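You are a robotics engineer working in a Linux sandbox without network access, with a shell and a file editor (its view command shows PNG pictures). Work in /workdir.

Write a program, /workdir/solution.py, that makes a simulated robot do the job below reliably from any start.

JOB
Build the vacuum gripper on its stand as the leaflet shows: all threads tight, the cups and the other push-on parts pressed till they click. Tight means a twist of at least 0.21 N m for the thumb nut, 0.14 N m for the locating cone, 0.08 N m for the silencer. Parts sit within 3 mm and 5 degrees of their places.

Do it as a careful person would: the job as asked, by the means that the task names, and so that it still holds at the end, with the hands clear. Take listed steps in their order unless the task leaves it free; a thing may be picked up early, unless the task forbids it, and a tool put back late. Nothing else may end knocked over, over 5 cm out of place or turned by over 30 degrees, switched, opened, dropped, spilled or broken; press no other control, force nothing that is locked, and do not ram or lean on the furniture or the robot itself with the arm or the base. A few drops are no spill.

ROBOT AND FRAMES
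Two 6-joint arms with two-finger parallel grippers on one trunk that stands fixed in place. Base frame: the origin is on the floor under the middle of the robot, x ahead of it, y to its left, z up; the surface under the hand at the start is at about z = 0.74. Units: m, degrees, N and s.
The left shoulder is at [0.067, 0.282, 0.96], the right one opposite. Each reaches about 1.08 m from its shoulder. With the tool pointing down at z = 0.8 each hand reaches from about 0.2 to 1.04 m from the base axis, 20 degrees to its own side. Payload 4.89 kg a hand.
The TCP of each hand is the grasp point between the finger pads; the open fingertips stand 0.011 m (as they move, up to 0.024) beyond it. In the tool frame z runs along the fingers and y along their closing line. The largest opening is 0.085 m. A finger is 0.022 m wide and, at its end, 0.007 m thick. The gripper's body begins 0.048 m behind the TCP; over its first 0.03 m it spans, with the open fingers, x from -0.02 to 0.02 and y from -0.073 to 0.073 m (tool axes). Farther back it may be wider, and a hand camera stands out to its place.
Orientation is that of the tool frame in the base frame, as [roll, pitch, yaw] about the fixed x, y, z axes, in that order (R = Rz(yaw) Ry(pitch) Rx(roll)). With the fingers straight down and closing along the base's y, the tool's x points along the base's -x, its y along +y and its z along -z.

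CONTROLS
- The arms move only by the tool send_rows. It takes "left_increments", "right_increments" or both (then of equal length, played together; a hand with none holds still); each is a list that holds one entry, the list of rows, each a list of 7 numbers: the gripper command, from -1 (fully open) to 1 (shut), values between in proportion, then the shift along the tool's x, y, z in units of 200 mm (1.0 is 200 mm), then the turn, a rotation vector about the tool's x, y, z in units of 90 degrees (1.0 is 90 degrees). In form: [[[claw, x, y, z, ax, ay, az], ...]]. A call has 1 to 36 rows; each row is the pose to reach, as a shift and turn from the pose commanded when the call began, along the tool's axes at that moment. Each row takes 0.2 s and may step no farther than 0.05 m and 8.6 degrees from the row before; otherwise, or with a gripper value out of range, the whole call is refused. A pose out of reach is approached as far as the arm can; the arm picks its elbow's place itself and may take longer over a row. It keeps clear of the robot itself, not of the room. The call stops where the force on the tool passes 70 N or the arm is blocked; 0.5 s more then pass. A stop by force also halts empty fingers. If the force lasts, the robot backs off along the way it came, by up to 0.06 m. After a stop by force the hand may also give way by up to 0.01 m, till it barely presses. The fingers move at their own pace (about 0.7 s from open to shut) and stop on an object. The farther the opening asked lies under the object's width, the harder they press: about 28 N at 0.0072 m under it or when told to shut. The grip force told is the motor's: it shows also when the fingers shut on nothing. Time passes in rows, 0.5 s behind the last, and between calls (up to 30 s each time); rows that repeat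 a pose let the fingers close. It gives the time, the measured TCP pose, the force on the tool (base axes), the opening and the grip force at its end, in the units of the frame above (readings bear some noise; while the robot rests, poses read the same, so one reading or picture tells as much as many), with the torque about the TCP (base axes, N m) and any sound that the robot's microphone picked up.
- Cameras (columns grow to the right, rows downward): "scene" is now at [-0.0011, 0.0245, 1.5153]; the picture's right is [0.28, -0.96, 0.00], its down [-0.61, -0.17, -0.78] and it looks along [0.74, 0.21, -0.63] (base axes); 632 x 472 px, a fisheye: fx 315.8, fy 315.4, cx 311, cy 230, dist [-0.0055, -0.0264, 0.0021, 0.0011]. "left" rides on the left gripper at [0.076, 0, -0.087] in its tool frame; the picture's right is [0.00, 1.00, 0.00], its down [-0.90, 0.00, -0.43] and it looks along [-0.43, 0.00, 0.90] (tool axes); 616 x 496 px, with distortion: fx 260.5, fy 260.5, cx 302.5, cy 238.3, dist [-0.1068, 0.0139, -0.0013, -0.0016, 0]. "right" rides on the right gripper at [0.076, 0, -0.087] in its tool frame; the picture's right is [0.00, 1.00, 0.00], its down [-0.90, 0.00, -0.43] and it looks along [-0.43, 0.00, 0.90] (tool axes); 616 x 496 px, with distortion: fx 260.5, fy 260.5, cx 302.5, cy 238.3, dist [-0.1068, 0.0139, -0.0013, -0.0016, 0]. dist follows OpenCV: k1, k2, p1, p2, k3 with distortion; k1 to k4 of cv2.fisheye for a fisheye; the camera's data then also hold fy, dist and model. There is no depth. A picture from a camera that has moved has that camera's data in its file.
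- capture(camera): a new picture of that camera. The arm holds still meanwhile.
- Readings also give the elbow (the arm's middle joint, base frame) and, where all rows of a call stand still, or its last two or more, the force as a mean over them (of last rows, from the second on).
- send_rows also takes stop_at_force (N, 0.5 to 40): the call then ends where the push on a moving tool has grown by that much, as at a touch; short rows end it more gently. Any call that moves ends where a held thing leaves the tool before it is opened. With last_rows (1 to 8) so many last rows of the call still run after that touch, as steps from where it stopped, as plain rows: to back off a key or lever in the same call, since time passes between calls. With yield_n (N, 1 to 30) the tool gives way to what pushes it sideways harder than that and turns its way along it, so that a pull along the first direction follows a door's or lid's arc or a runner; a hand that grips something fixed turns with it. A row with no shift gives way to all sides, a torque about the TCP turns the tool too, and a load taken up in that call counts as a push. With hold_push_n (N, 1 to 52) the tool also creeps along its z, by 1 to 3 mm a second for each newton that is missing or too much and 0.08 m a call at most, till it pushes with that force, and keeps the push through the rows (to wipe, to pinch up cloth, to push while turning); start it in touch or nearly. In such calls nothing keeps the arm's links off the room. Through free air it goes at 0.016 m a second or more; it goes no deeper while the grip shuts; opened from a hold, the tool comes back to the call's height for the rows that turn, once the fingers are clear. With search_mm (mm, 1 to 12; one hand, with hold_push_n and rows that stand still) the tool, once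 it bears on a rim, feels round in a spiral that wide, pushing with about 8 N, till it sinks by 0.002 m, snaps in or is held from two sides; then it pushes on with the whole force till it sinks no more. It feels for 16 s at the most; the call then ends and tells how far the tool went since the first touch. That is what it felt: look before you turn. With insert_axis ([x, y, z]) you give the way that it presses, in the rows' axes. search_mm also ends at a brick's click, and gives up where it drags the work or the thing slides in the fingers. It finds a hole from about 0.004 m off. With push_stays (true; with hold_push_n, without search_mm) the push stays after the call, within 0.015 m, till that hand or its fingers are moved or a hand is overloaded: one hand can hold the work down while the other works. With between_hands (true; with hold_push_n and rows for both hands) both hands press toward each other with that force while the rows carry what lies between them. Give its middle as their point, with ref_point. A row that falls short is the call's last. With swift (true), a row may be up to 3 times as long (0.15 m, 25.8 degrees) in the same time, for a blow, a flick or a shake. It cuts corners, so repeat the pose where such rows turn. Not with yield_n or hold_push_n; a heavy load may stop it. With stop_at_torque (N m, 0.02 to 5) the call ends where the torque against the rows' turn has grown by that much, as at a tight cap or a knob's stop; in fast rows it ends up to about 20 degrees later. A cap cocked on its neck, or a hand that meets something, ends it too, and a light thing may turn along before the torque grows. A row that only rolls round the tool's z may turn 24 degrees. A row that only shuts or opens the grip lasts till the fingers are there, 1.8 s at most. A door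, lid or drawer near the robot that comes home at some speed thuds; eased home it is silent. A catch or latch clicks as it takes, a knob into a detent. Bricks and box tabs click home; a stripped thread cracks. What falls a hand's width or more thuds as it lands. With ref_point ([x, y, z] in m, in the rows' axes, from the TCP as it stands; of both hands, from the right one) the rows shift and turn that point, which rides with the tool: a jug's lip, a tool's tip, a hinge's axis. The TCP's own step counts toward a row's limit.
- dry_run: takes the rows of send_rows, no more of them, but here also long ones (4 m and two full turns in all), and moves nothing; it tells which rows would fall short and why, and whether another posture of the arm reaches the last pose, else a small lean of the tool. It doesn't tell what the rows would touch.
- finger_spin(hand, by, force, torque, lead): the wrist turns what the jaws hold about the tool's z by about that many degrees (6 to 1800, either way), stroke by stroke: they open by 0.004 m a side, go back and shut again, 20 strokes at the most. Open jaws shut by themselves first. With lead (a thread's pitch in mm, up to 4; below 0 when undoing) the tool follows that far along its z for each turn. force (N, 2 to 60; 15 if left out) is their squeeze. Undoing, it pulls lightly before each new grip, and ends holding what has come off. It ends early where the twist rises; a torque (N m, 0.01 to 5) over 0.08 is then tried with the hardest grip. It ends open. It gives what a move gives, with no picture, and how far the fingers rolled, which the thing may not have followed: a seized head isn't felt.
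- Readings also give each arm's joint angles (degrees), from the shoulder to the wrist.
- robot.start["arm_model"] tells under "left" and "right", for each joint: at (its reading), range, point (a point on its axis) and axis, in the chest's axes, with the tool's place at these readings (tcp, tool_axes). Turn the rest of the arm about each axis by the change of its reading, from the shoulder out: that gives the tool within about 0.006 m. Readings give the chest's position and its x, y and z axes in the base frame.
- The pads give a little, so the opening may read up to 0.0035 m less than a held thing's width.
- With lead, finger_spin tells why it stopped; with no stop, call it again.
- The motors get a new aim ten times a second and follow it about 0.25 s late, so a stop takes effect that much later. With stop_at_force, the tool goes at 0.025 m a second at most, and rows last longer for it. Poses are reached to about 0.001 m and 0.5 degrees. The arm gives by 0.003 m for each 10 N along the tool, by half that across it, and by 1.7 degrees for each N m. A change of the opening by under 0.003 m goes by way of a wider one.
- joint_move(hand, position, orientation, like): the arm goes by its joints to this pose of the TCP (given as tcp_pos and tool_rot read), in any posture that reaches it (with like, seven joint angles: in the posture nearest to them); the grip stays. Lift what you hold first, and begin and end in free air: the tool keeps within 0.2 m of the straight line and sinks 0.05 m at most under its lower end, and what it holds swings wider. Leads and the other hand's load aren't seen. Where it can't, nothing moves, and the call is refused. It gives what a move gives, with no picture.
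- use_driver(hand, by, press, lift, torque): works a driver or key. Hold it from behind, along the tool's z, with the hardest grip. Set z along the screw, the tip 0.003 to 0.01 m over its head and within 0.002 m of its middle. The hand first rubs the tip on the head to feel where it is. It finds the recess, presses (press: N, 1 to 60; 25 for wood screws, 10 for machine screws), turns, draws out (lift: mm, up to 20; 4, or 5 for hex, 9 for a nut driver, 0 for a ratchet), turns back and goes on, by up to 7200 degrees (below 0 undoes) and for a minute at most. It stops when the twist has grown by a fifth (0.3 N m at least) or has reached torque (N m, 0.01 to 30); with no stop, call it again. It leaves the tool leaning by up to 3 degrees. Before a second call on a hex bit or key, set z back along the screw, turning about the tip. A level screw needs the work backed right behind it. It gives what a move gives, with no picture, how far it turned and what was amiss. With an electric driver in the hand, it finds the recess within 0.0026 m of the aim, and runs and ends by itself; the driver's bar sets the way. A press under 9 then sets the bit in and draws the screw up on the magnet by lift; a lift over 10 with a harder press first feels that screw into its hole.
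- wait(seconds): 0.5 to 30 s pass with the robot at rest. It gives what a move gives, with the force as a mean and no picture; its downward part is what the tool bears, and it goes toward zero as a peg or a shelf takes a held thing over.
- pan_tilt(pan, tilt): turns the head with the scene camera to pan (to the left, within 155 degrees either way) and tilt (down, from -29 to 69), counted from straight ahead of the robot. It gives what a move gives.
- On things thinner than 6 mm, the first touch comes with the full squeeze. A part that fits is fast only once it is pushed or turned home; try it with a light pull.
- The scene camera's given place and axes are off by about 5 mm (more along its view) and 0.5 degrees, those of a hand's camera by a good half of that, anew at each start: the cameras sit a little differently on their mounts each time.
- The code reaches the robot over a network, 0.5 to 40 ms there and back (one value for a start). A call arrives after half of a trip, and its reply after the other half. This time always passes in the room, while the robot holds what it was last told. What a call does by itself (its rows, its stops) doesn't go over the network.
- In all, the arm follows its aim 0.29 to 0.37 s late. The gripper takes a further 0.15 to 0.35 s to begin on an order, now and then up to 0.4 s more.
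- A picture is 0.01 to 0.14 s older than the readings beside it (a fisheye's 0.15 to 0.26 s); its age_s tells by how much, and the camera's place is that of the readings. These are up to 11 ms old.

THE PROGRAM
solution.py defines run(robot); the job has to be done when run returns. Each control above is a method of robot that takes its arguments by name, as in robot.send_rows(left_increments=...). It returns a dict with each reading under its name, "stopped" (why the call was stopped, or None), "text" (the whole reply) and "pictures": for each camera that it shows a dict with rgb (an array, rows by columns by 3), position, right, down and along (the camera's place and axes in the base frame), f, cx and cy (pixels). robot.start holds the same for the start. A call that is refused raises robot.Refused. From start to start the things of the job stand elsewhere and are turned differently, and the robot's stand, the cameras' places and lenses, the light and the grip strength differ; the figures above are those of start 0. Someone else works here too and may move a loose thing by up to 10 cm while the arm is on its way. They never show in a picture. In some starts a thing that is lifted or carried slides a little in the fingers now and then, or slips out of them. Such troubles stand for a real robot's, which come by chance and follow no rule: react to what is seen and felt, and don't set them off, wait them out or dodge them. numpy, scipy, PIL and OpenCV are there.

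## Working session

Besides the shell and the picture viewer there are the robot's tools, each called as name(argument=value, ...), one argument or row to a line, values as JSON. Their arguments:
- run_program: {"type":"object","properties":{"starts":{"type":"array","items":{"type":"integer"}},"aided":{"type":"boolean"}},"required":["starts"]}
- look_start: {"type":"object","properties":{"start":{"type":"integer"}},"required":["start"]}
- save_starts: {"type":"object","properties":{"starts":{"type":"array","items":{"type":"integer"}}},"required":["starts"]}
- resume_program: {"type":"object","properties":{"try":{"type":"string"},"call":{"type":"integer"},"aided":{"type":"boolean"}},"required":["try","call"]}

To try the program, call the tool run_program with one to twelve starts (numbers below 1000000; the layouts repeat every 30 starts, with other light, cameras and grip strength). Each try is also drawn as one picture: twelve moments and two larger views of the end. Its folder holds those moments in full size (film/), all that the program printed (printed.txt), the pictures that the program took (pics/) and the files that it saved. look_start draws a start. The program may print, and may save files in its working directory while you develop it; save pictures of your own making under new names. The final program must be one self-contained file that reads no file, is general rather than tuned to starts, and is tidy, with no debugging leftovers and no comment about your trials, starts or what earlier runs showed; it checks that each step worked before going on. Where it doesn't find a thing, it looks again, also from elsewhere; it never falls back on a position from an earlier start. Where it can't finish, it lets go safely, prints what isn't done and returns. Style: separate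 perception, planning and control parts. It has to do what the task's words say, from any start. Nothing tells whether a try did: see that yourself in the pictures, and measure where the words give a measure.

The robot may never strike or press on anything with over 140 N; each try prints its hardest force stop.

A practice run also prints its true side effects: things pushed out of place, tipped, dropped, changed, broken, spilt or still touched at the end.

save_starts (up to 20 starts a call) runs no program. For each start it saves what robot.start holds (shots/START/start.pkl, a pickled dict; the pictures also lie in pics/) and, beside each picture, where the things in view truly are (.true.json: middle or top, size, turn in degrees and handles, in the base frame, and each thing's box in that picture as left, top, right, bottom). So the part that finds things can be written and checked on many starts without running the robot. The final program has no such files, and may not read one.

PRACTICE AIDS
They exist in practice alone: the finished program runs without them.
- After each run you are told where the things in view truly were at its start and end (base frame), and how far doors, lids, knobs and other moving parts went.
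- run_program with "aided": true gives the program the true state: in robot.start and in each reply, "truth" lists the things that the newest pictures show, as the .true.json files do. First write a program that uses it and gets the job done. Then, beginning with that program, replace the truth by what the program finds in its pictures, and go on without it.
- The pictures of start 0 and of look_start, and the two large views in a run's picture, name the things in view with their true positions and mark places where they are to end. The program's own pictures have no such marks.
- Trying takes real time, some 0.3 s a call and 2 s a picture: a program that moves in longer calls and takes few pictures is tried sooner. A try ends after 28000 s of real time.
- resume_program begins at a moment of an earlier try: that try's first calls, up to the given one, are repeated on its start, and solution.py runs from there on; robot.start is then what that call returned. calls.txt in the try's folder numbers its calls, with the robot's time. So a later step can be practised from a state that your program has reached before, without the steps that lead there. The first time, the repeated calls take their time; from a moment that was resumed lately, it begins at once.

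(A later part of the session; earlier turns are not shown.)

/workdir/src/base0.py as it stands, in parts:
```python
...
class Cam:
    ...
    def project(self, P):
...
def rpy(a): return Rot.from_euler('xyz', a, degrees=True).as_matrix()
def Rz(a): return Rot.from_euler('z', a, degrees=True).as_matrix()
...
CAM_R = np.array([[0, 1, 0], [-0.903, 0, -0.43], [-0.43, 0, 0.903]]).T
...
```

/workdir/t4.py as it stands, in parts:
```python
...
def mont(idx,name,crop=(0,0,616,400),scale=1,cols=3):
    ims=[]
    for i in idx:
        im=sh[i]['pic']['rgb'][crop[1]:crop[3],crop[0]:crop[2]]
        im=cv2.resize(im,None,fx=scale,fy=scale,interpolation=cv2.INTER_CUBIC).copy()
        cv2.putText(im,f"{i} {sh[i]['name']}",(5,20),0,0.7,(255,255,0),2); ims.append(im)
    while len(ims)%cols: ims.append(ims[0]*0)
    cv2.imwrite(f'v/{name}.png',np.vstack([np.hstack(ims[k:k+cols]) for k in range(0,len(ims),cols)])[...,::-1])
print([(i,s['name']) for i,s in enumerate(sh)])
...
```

View /workdir/v/a.png

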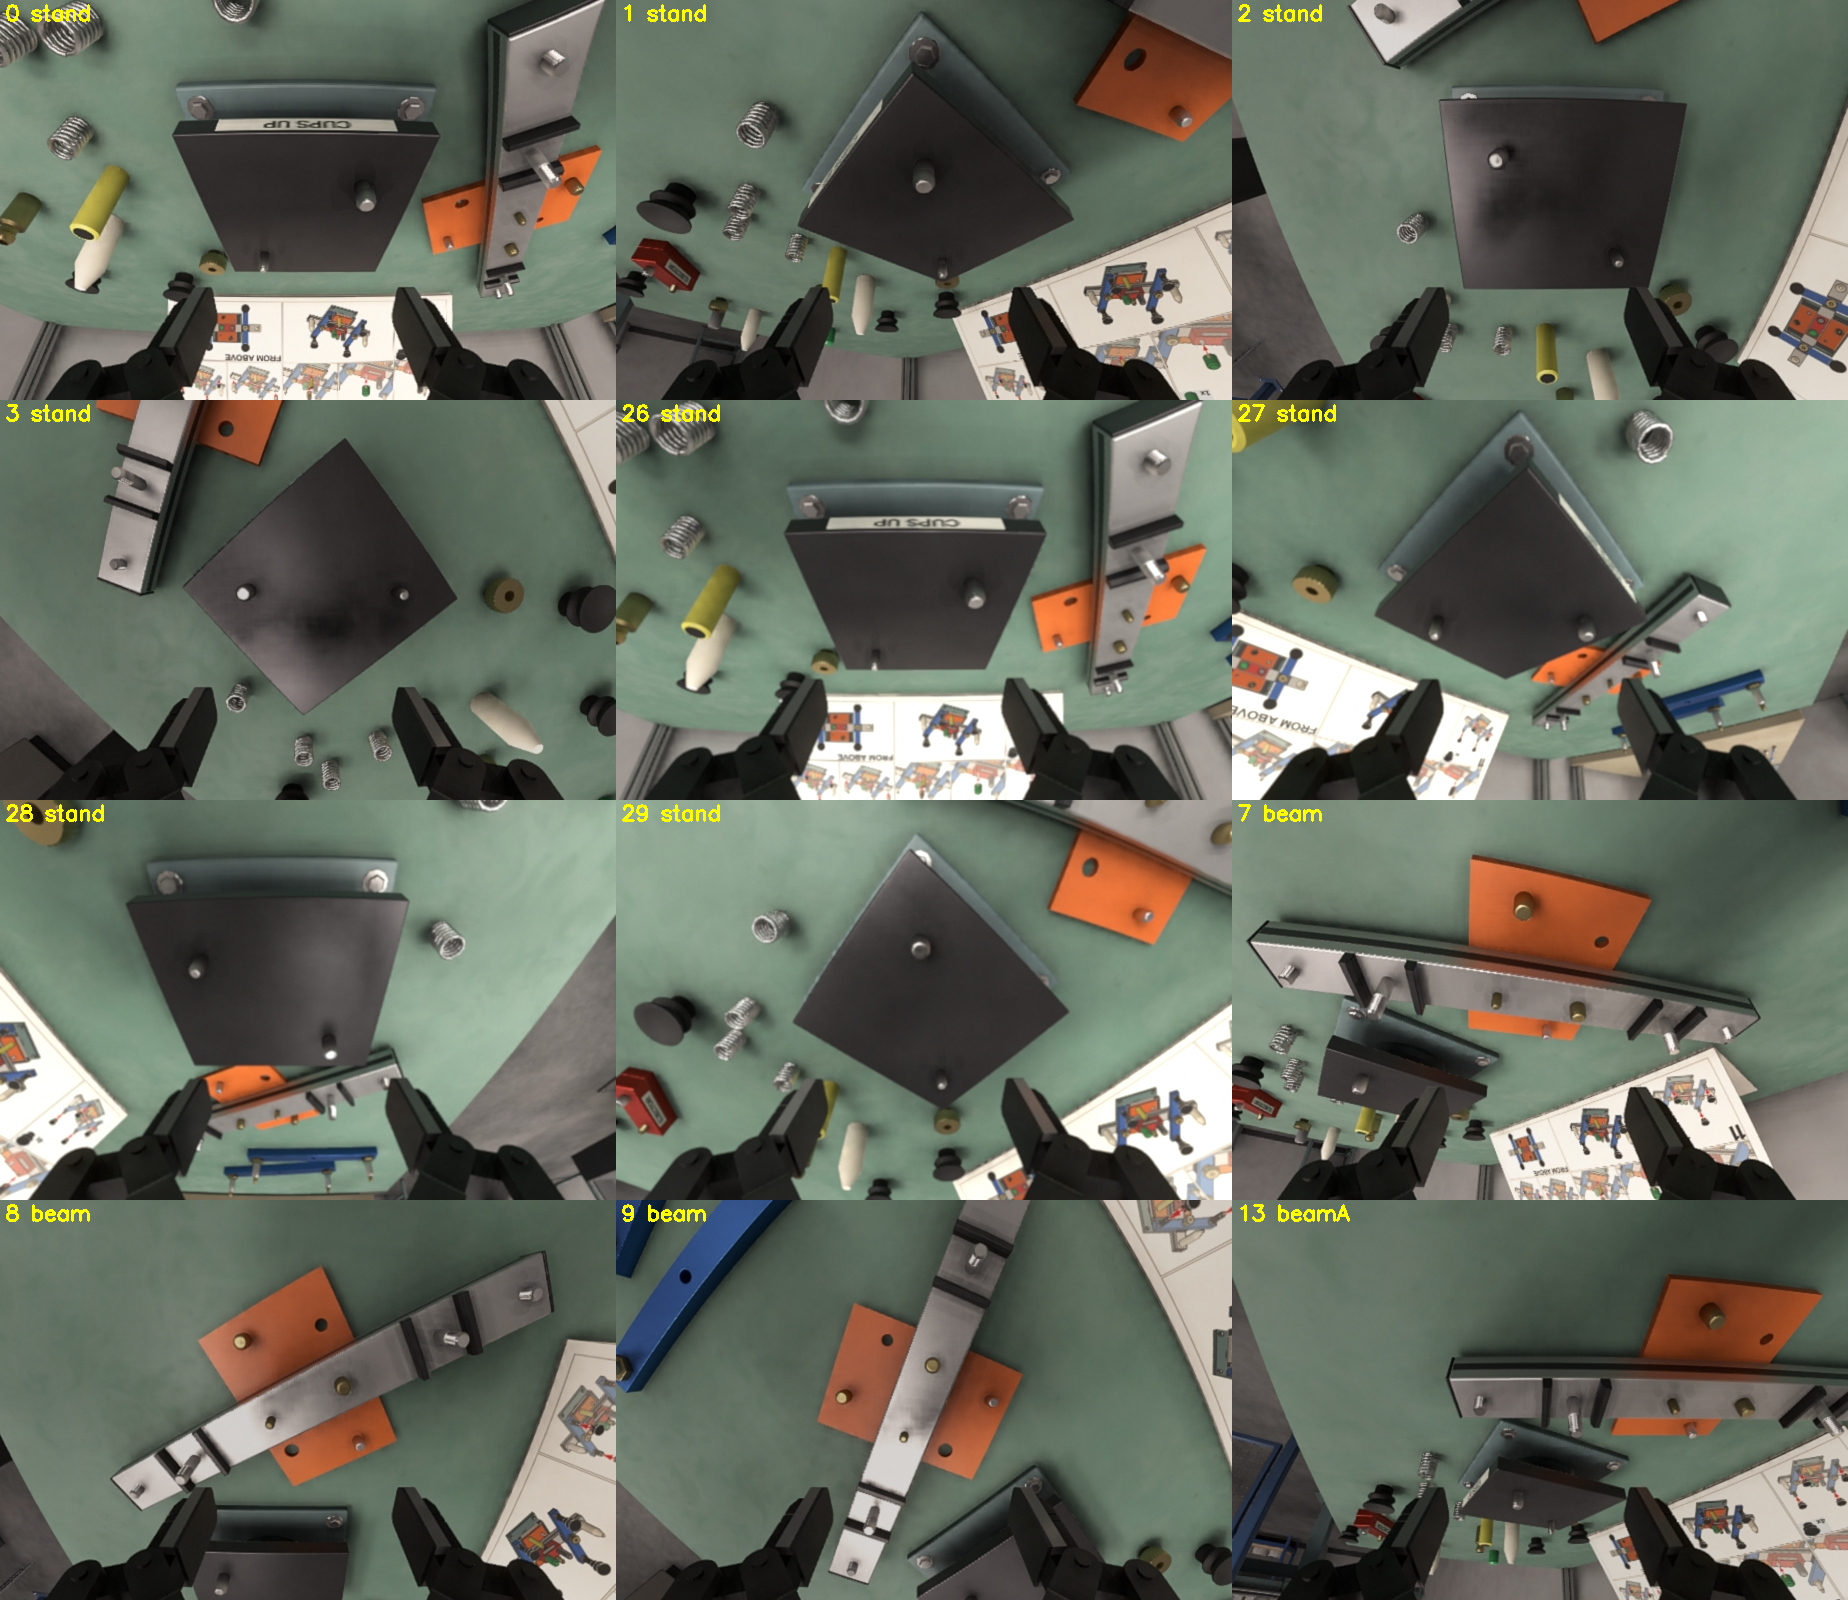

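View /workdir/v/b.png

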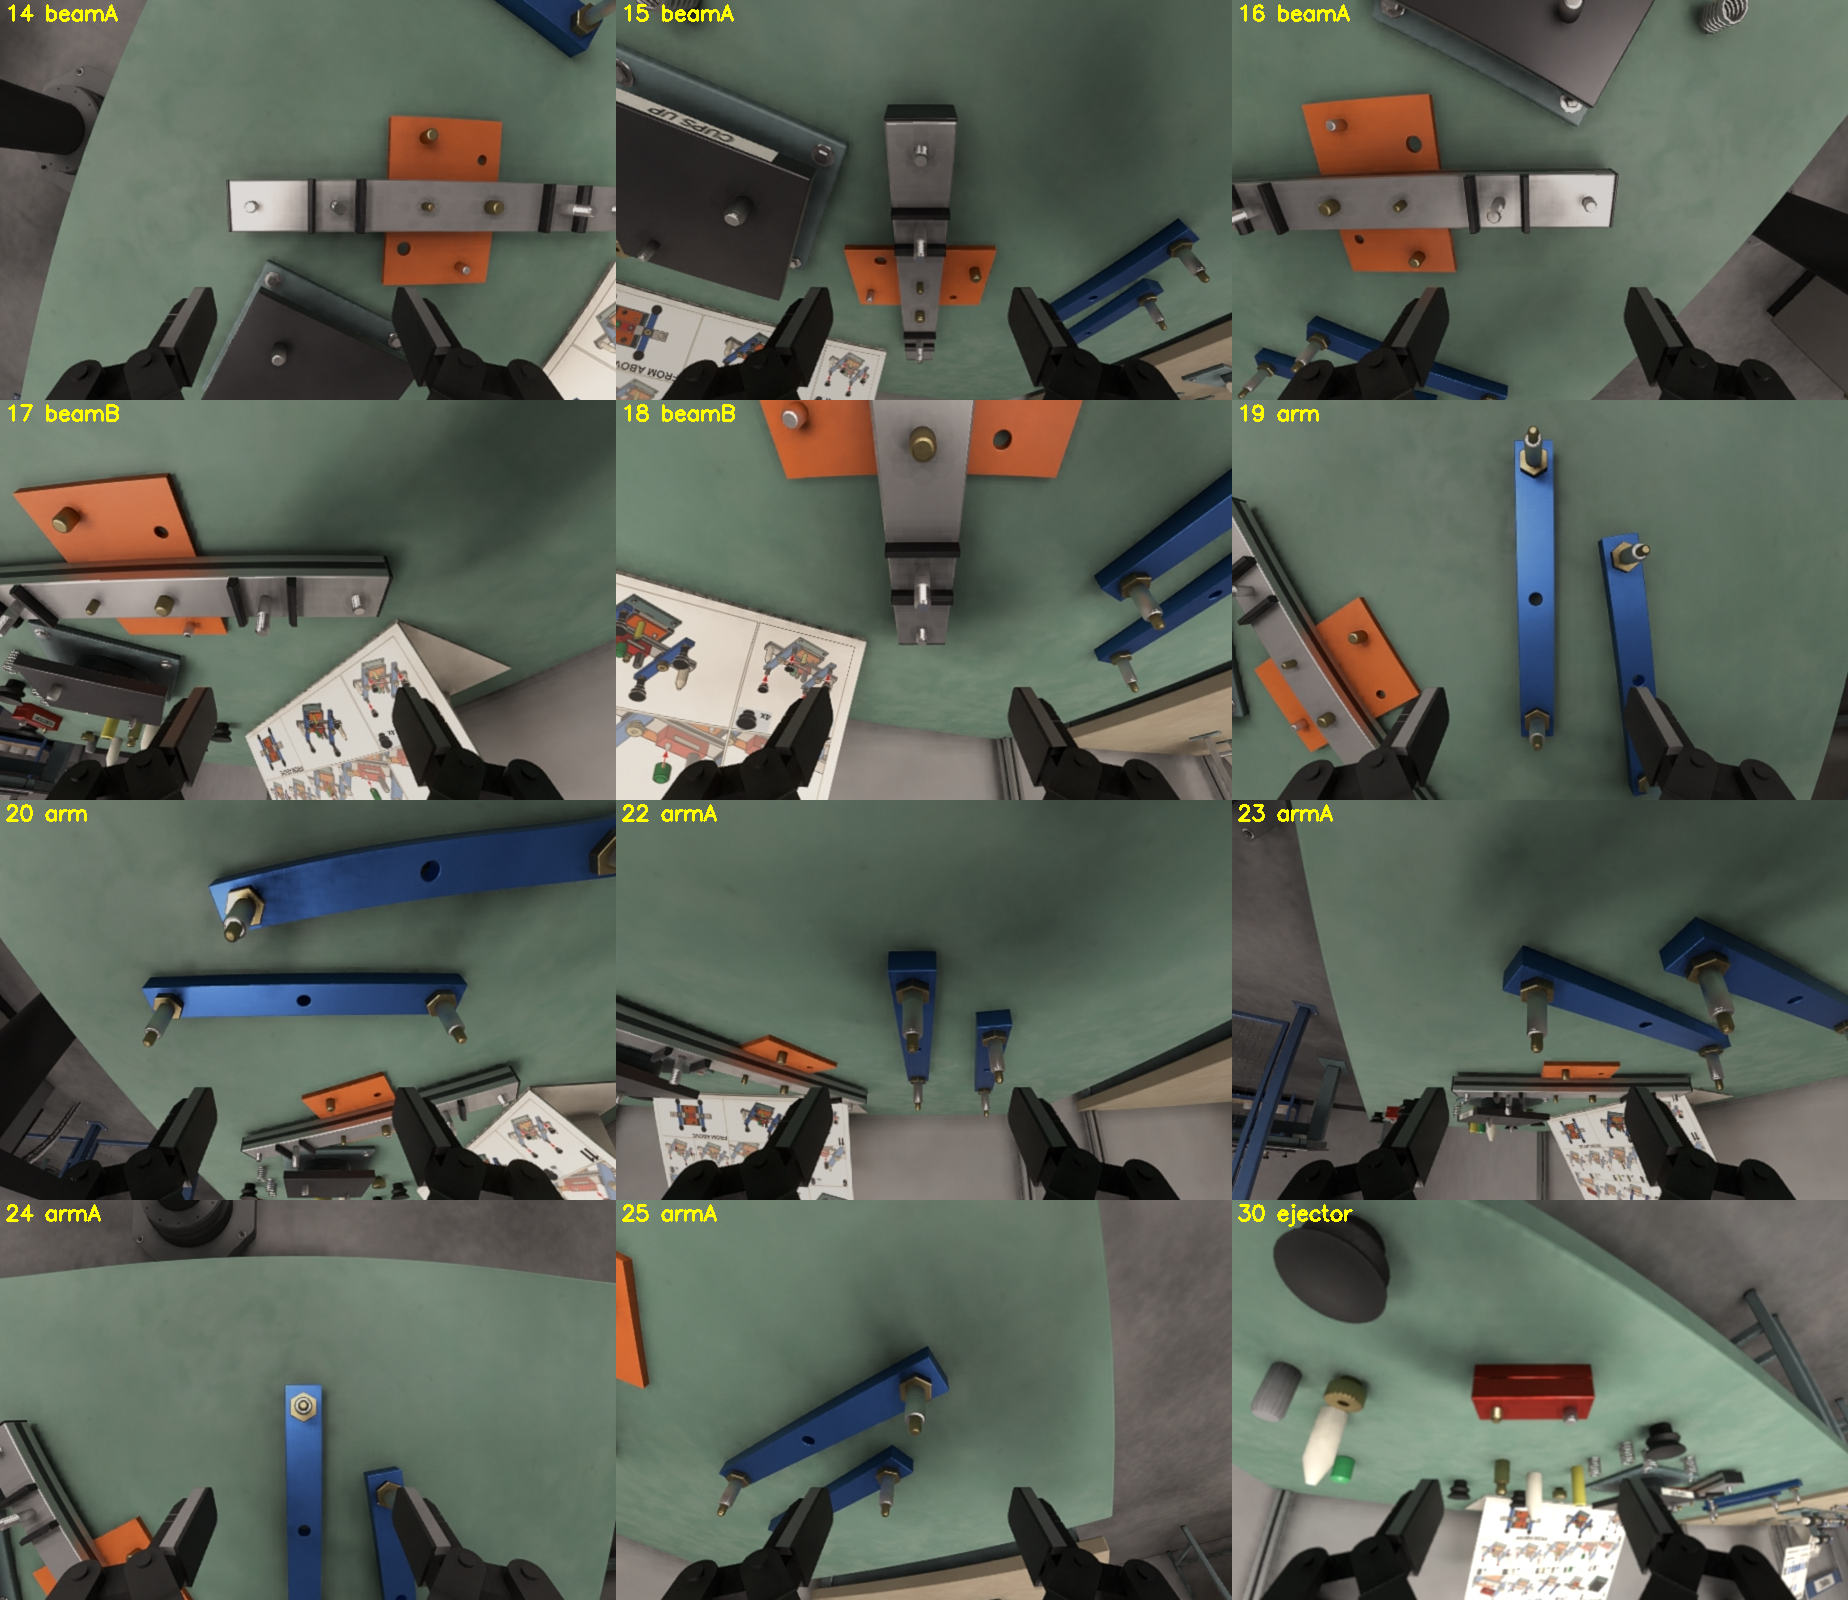

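View /workdir/v/c.png

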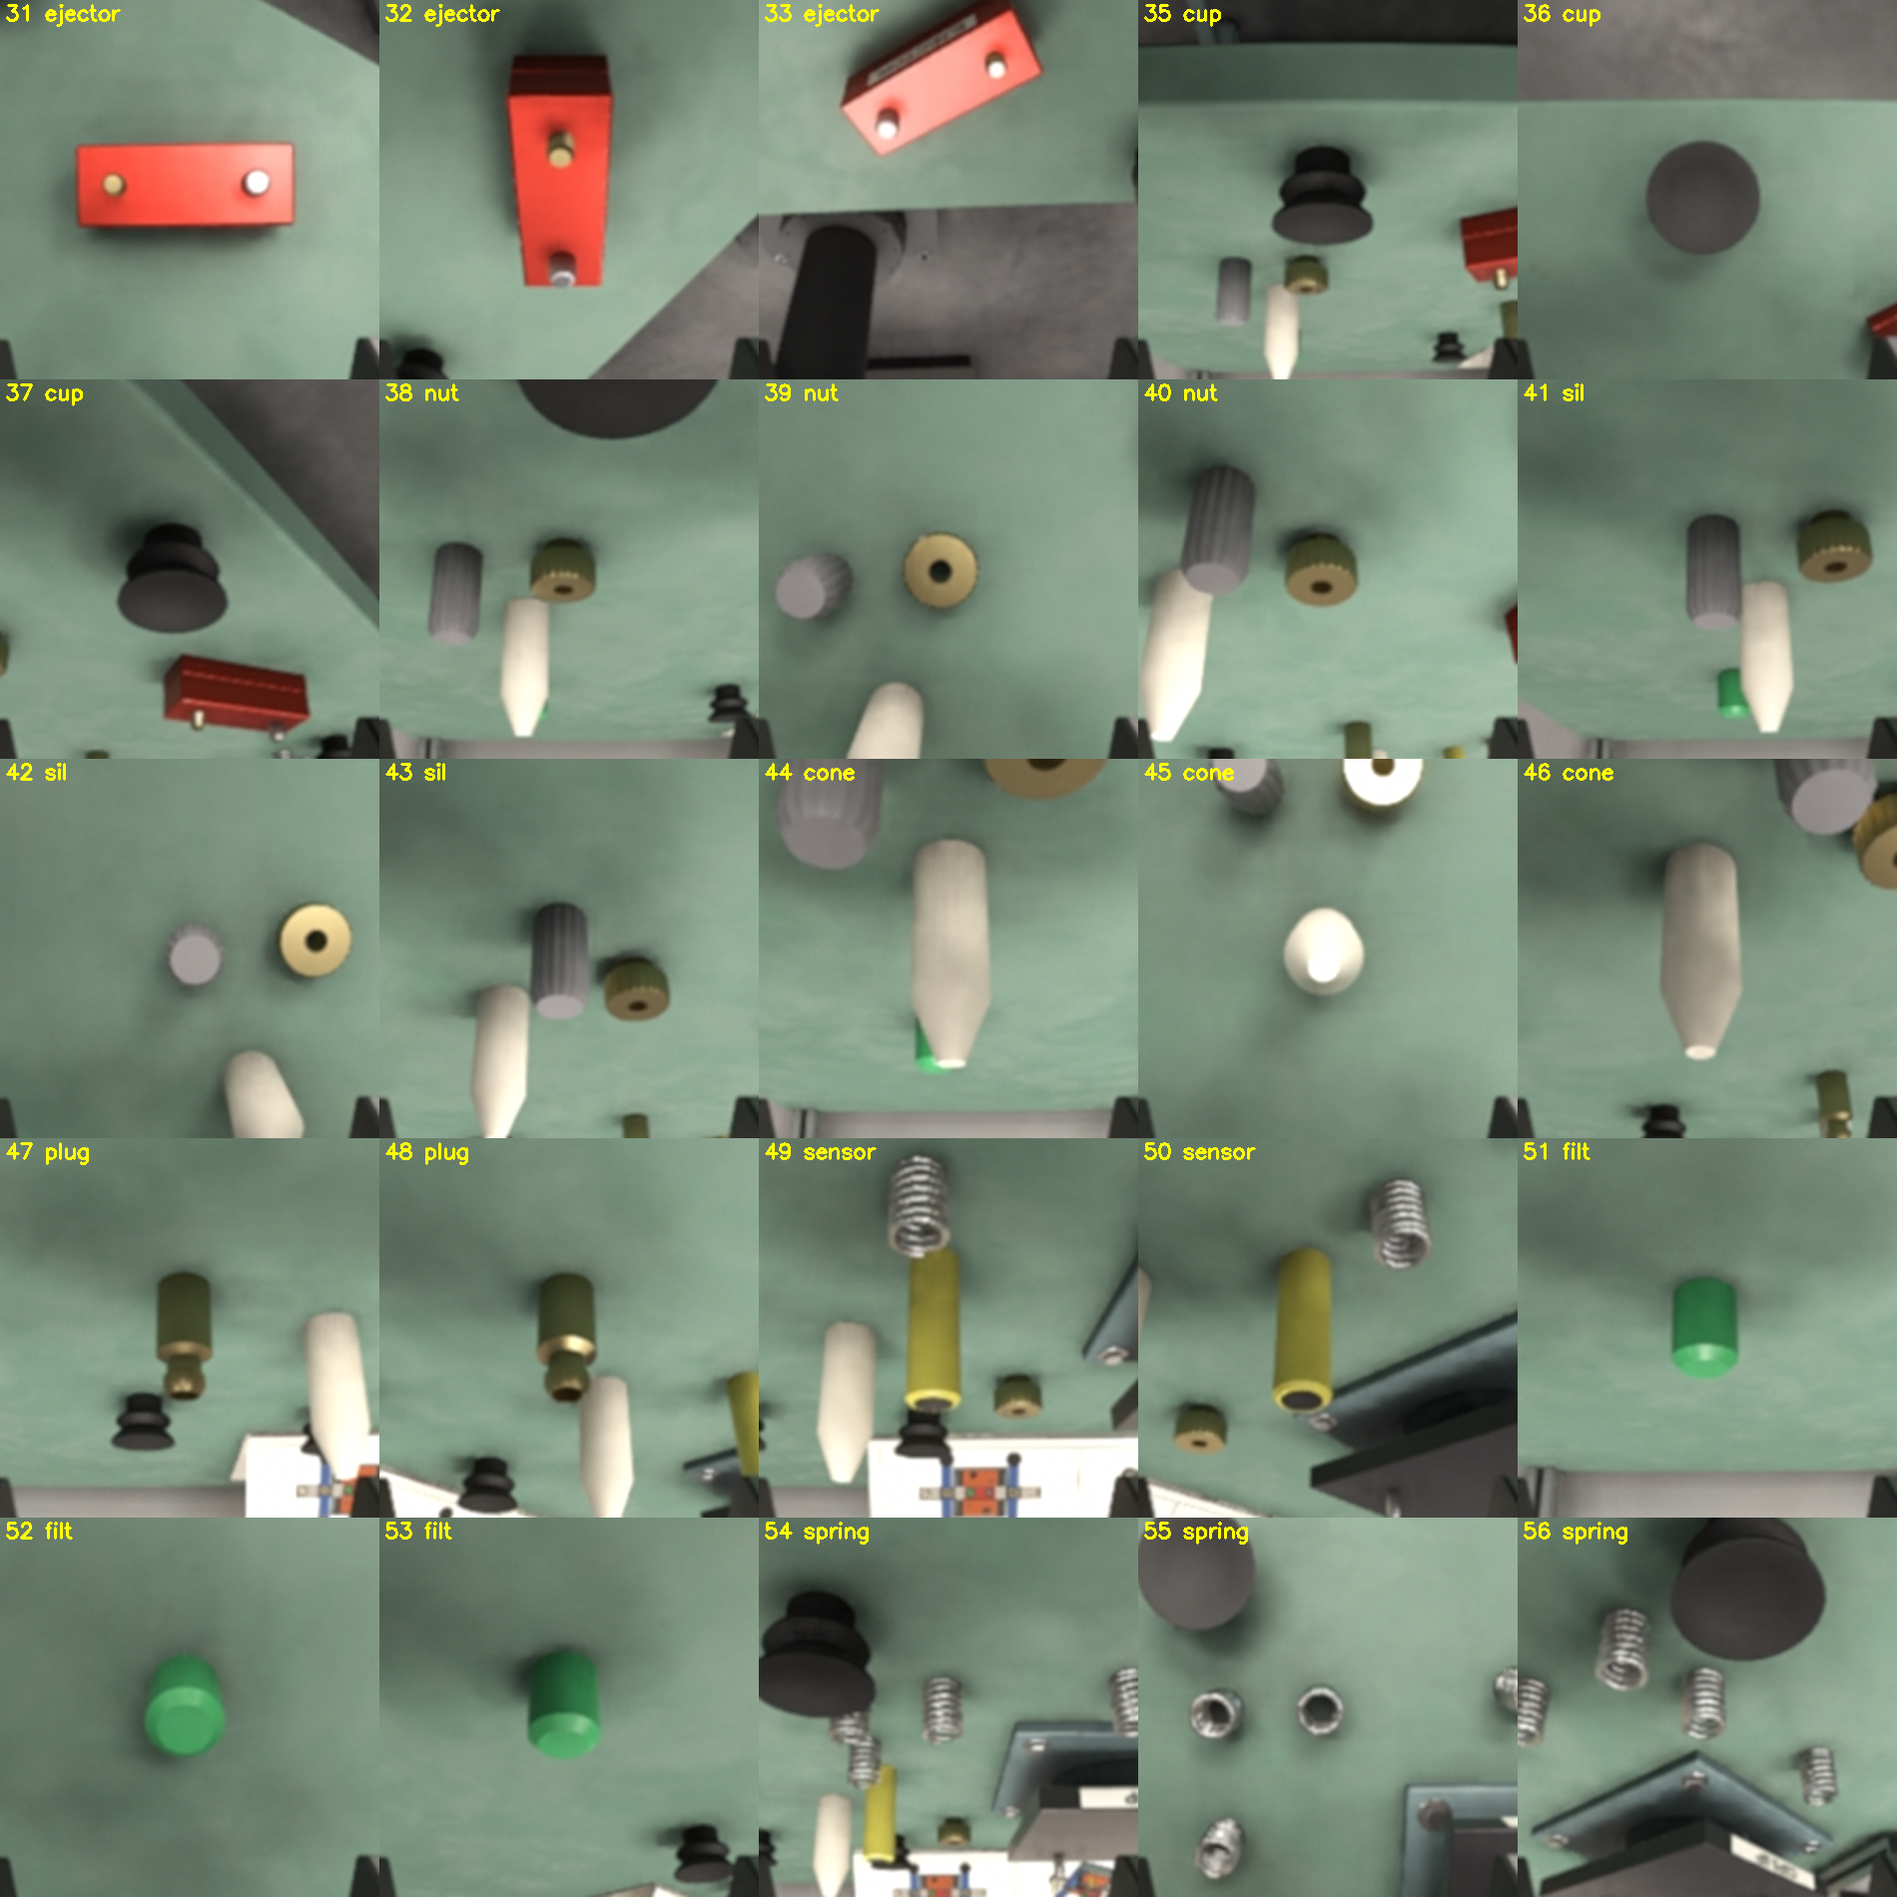

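```bash
cd /workdir; cat > t5.py <<'EOF'
import sys; sys.path.insert(0,'src')
from base0 import *
sh=pickle.load(open('runs/006_start0/shots.pkl','rb'))
for side in ('left','right'):
    S=[s for s in sh if s['side']==side]
    A=np.vstack([np.c_[s['R'],np.eye(3)] for s in S]); b=np.concatenate([np.array(s['pic']['position'])-s['p'] for s in S])
    x=np.linalg.lstsq(A,b,rcond=None)[0]; r=(A@x-b).reshape(-1,3)
    print(side,x*1000,r.std(0)*1000)
    A=A[:,:3]; x=np.linalg.lstsq(A,b,rcond=None)[0]; r=(A@x-b).reshape(-1,3)
    print(side,x*1000,r.std(0)*1000)
    print(np.round(r[:12]*1000,2).tolist())
o=[]
for s in range(30):
    st=pickle.load(open(f'shots/{s}/start.pkl','rb'))
    for side in ('left','right'):
        c=Cam(st['pictures'][side]); R=rpy(st[side+'_tool_rot']); 
        m=st['arm_model'][side]
        o.append(np.r_[R.T@(c.p-st[side+'_tcp_pos'])*1000, R.T@(c.p-np.array(m['tcp'])-st['chest position'])*1000,Rot.from_matrix(CAM_R.T@R.T@c.R).as_rotvec(degrees=True),c.K[0,0],c.K[0,2],c.K[1,2],c.dist[:2]])
o=np.array(o); np.set_printoptions(suppress=True,precision=3,linewidth=200); print(o[:8]); print(o.mean(0)); print(o.std(0)); print(o.min(0)); print(o.max(0))
print(sh[0]['pic']['position'], sh[0]['p'], sh[0]['pic']['right'])
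EOF
python3 t5.py
```

```text
left [ 7.63401967e+01  2.64936257e-02 -8.66911583e+01  1.61315068e-01
  9.78287656e-01  8.89339773e-01] [0.18379856 0.13788901 0.1583762 ]
left [ 76.43249592   0.08851307 -87.54514738] [0.30999079 0.25604231 0.16820893]
[[-0.53, -0.95, -0.09], [-0.47, -0.51, -0.58], [0.25, -0.92, 0.11], [-0.19, -1.01, 0.08], [-0.39, -1.21, 0.02], [-0.2, -1.12, 0.07], [-0.03, -1.29, 0.07], [-0.52, -0.7, -0.18], [0.19, -0.96, -0.12], [-0.05, -0.88, -0.12], [-0.34, -0.82, 0.03], [-0.24, -1.21, -0.24]]
right [ 7.62708167e+01  1.02325436e-02 -8.68365021e+01 -1.35032613e+00
 -4.64563137e-01 -2.05127142e-01] [0.17365832 0.16288125 0.15667049]
right [ 77.20713643   0.09030311 -87.08964659] [0.52870372 0.42540398 0.36402181]
[[0.37, 0.51, -0.27], [0.71, -0.39, 0.1], [1.12, -0.33, 0.15], [0.77, 1.2, 0.19], [0.26, 0.1, 0.29], [0.55, 0.29, 0.72], [1.93, -0.36, 0.13], [2.23, 0.31, 0.16], [2.46, 0.39, 0.11], [0.52, 0.89, -0.11], [0.62, 0.39, 0.67], [0.53, -0.43, -0.15]]
[[ 76.2     1.2   -87.8    76.4     1.2   -87.7     0.008  -0.042  -0.016 260.5   302.5   238.3    -0.107   0.014]
 [ 77.7    -0.4   -86.6    77.7    -0.4   -86.6     0.016  -0.012   0.024 260.5   302.5   238.3    -0.107   0.014]
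 [ 76.8    -0.7   -87.5    77.1    -0.4   -87.5     0.003  -0.01   -0.059 260.5   302.5   238.3    -0.107   0.014]
 [ 75.4    -0.2   -86.8    75.2    -0.    -86.7     0.016  -0.018  -0.08  260.5   302.5   238.3    -0.107   0.014]
 [ 76.4     0.8   -87.4    76.6     0.7   -87.6    -0.059   0.052  -0.03  260.5   302.5   238.3    -0.107   0.014]
 [ 77.2    -0.9   -86.7    77.2    -0.8   -87.     -0.028   0.058  -0.017 260.5   302.5   238.3    -0.107   0.014]
 [ 76.     -0.9   -87.5    76.2    -0.9   -87.4    -0.015  -0.033  -0.025 260.5   302.5   238.3    -0.107   0.014]
 [ 75.5     0.9   -86.5    75.4     0.6   -86.5    -0.005  -0.018  -0.01  260.5   302.5   238.3    -0.107   0.014]]
[ 76.381  -0.08  -87.06   76.391   0.005 -87.067  -0.031  -0.001  -0.02  260.5   302.5   238.3    -0.107   0.014]
[0.762 0.809 0.452 0.778 0.819 0.468 0.037 0.045 0.048 0.    0.    0.    0.    0.   ]
[ 74.7    -1.4   -87.9    74.8    -1.5   -87.8    -0.123  -0.11   -0.128 260.5   302.5   238.3    -0.107   0.014]
[ 77.8     1.5   -86.     78.      1.6   -85.8     0.051   0.098   0.11  260.5   302.5   238.3    -0.107   0.014]
[0.726 0.051 0.888] [0.836 0.05  0.851] [ 0.001  1.    -0.005]
```

```bash
cd /workdir; cat > t6.py <<'EOF'
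import sys; sys.path.insert(0,'src')
from base0 import *
sh=pickle.load(open('runs/006_start0/shots.pkl','rb'))
def ortho(i,o,ex,ey,xr,yr,s=4):
    c=Cam(sh[i]['pic'])
    xs=np.arange(xr[0],xr[1],1/s); ys=np.arange(yr[1],yr[0],-1/s)
    P=np.array(o)+xs[None,:,None]*np.array(ex)/1000+ys[:,None,None]*np.array(ey)/1000
    uv=c.project(P).astype(np.float32)
    im=cv2.remap(c.rgb,uv[...,0],uv[...,1],cv2.INTER_CUBIC)
    ov=im.copy()
    for x in range(xr[0]//10*10,xr[1],10):
        X=int((x-xr[0])*s); cv2.line(ov,(X,0),(X,len(ys)),(255,255,0) if x%50==0 else (0,255,255),1)
        if x%20==0: cv2.putText(im,str(x),(X-8,12),0,0.4,(255,255,255),1);cv2.putText(ov,str(x),(X-8,12),0,0.4,(255,255,255),1)
    for y in range(yr[0]//10*10,yr[1],10):
        Y=int((yr[1]-y)*s); cv2.line(ov,(0,Y),(len(xs),Y),(255,255,0) if y%50==0 else (0,255,255),1)
        if y%20==0: cv2.putText(im,str(y),(2,Y+4),0,0.4,(255,255,255),1);cv2.putText(ov,str(y),(2,Y+4),0,0.4,(255,255,255),1)
    return cv2.addWeighted(im,0.75,ov,0.25,0)
def mont(ims,name):
    w=max(i.shape[1] for i in ims)
    cv2.imwrite(f'v/{name}.png',np.vstack([np.pad(i,((0,4),(0,w-i.shape[1]),(0,0))) for i in ims])[...,::-1])
if __name__=='__main__':
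    ex=Rz(28)[:,0]; ey=Rz(28)[:,1]; ez=[0,0,1]
    a=ortho(8,[.886,.223,.746],ex,ey,(-170,170),(-75,75),5)
    b=ortho(14,[.886,.223,.766],ex,ey,(-170,170),(-25,25),5)
    c=ortho(7,[.886,.223,.74],ex,ez,(-170,170),(-10,60),5)
    d=ortho(20,[.819,.397,.74],Rz(1)[:,0],ez,(-120,120),(-10,60),5)
    mont([a,b,c,d],'a')
EOF
python3 t6.py
```

```text
(no output)
```

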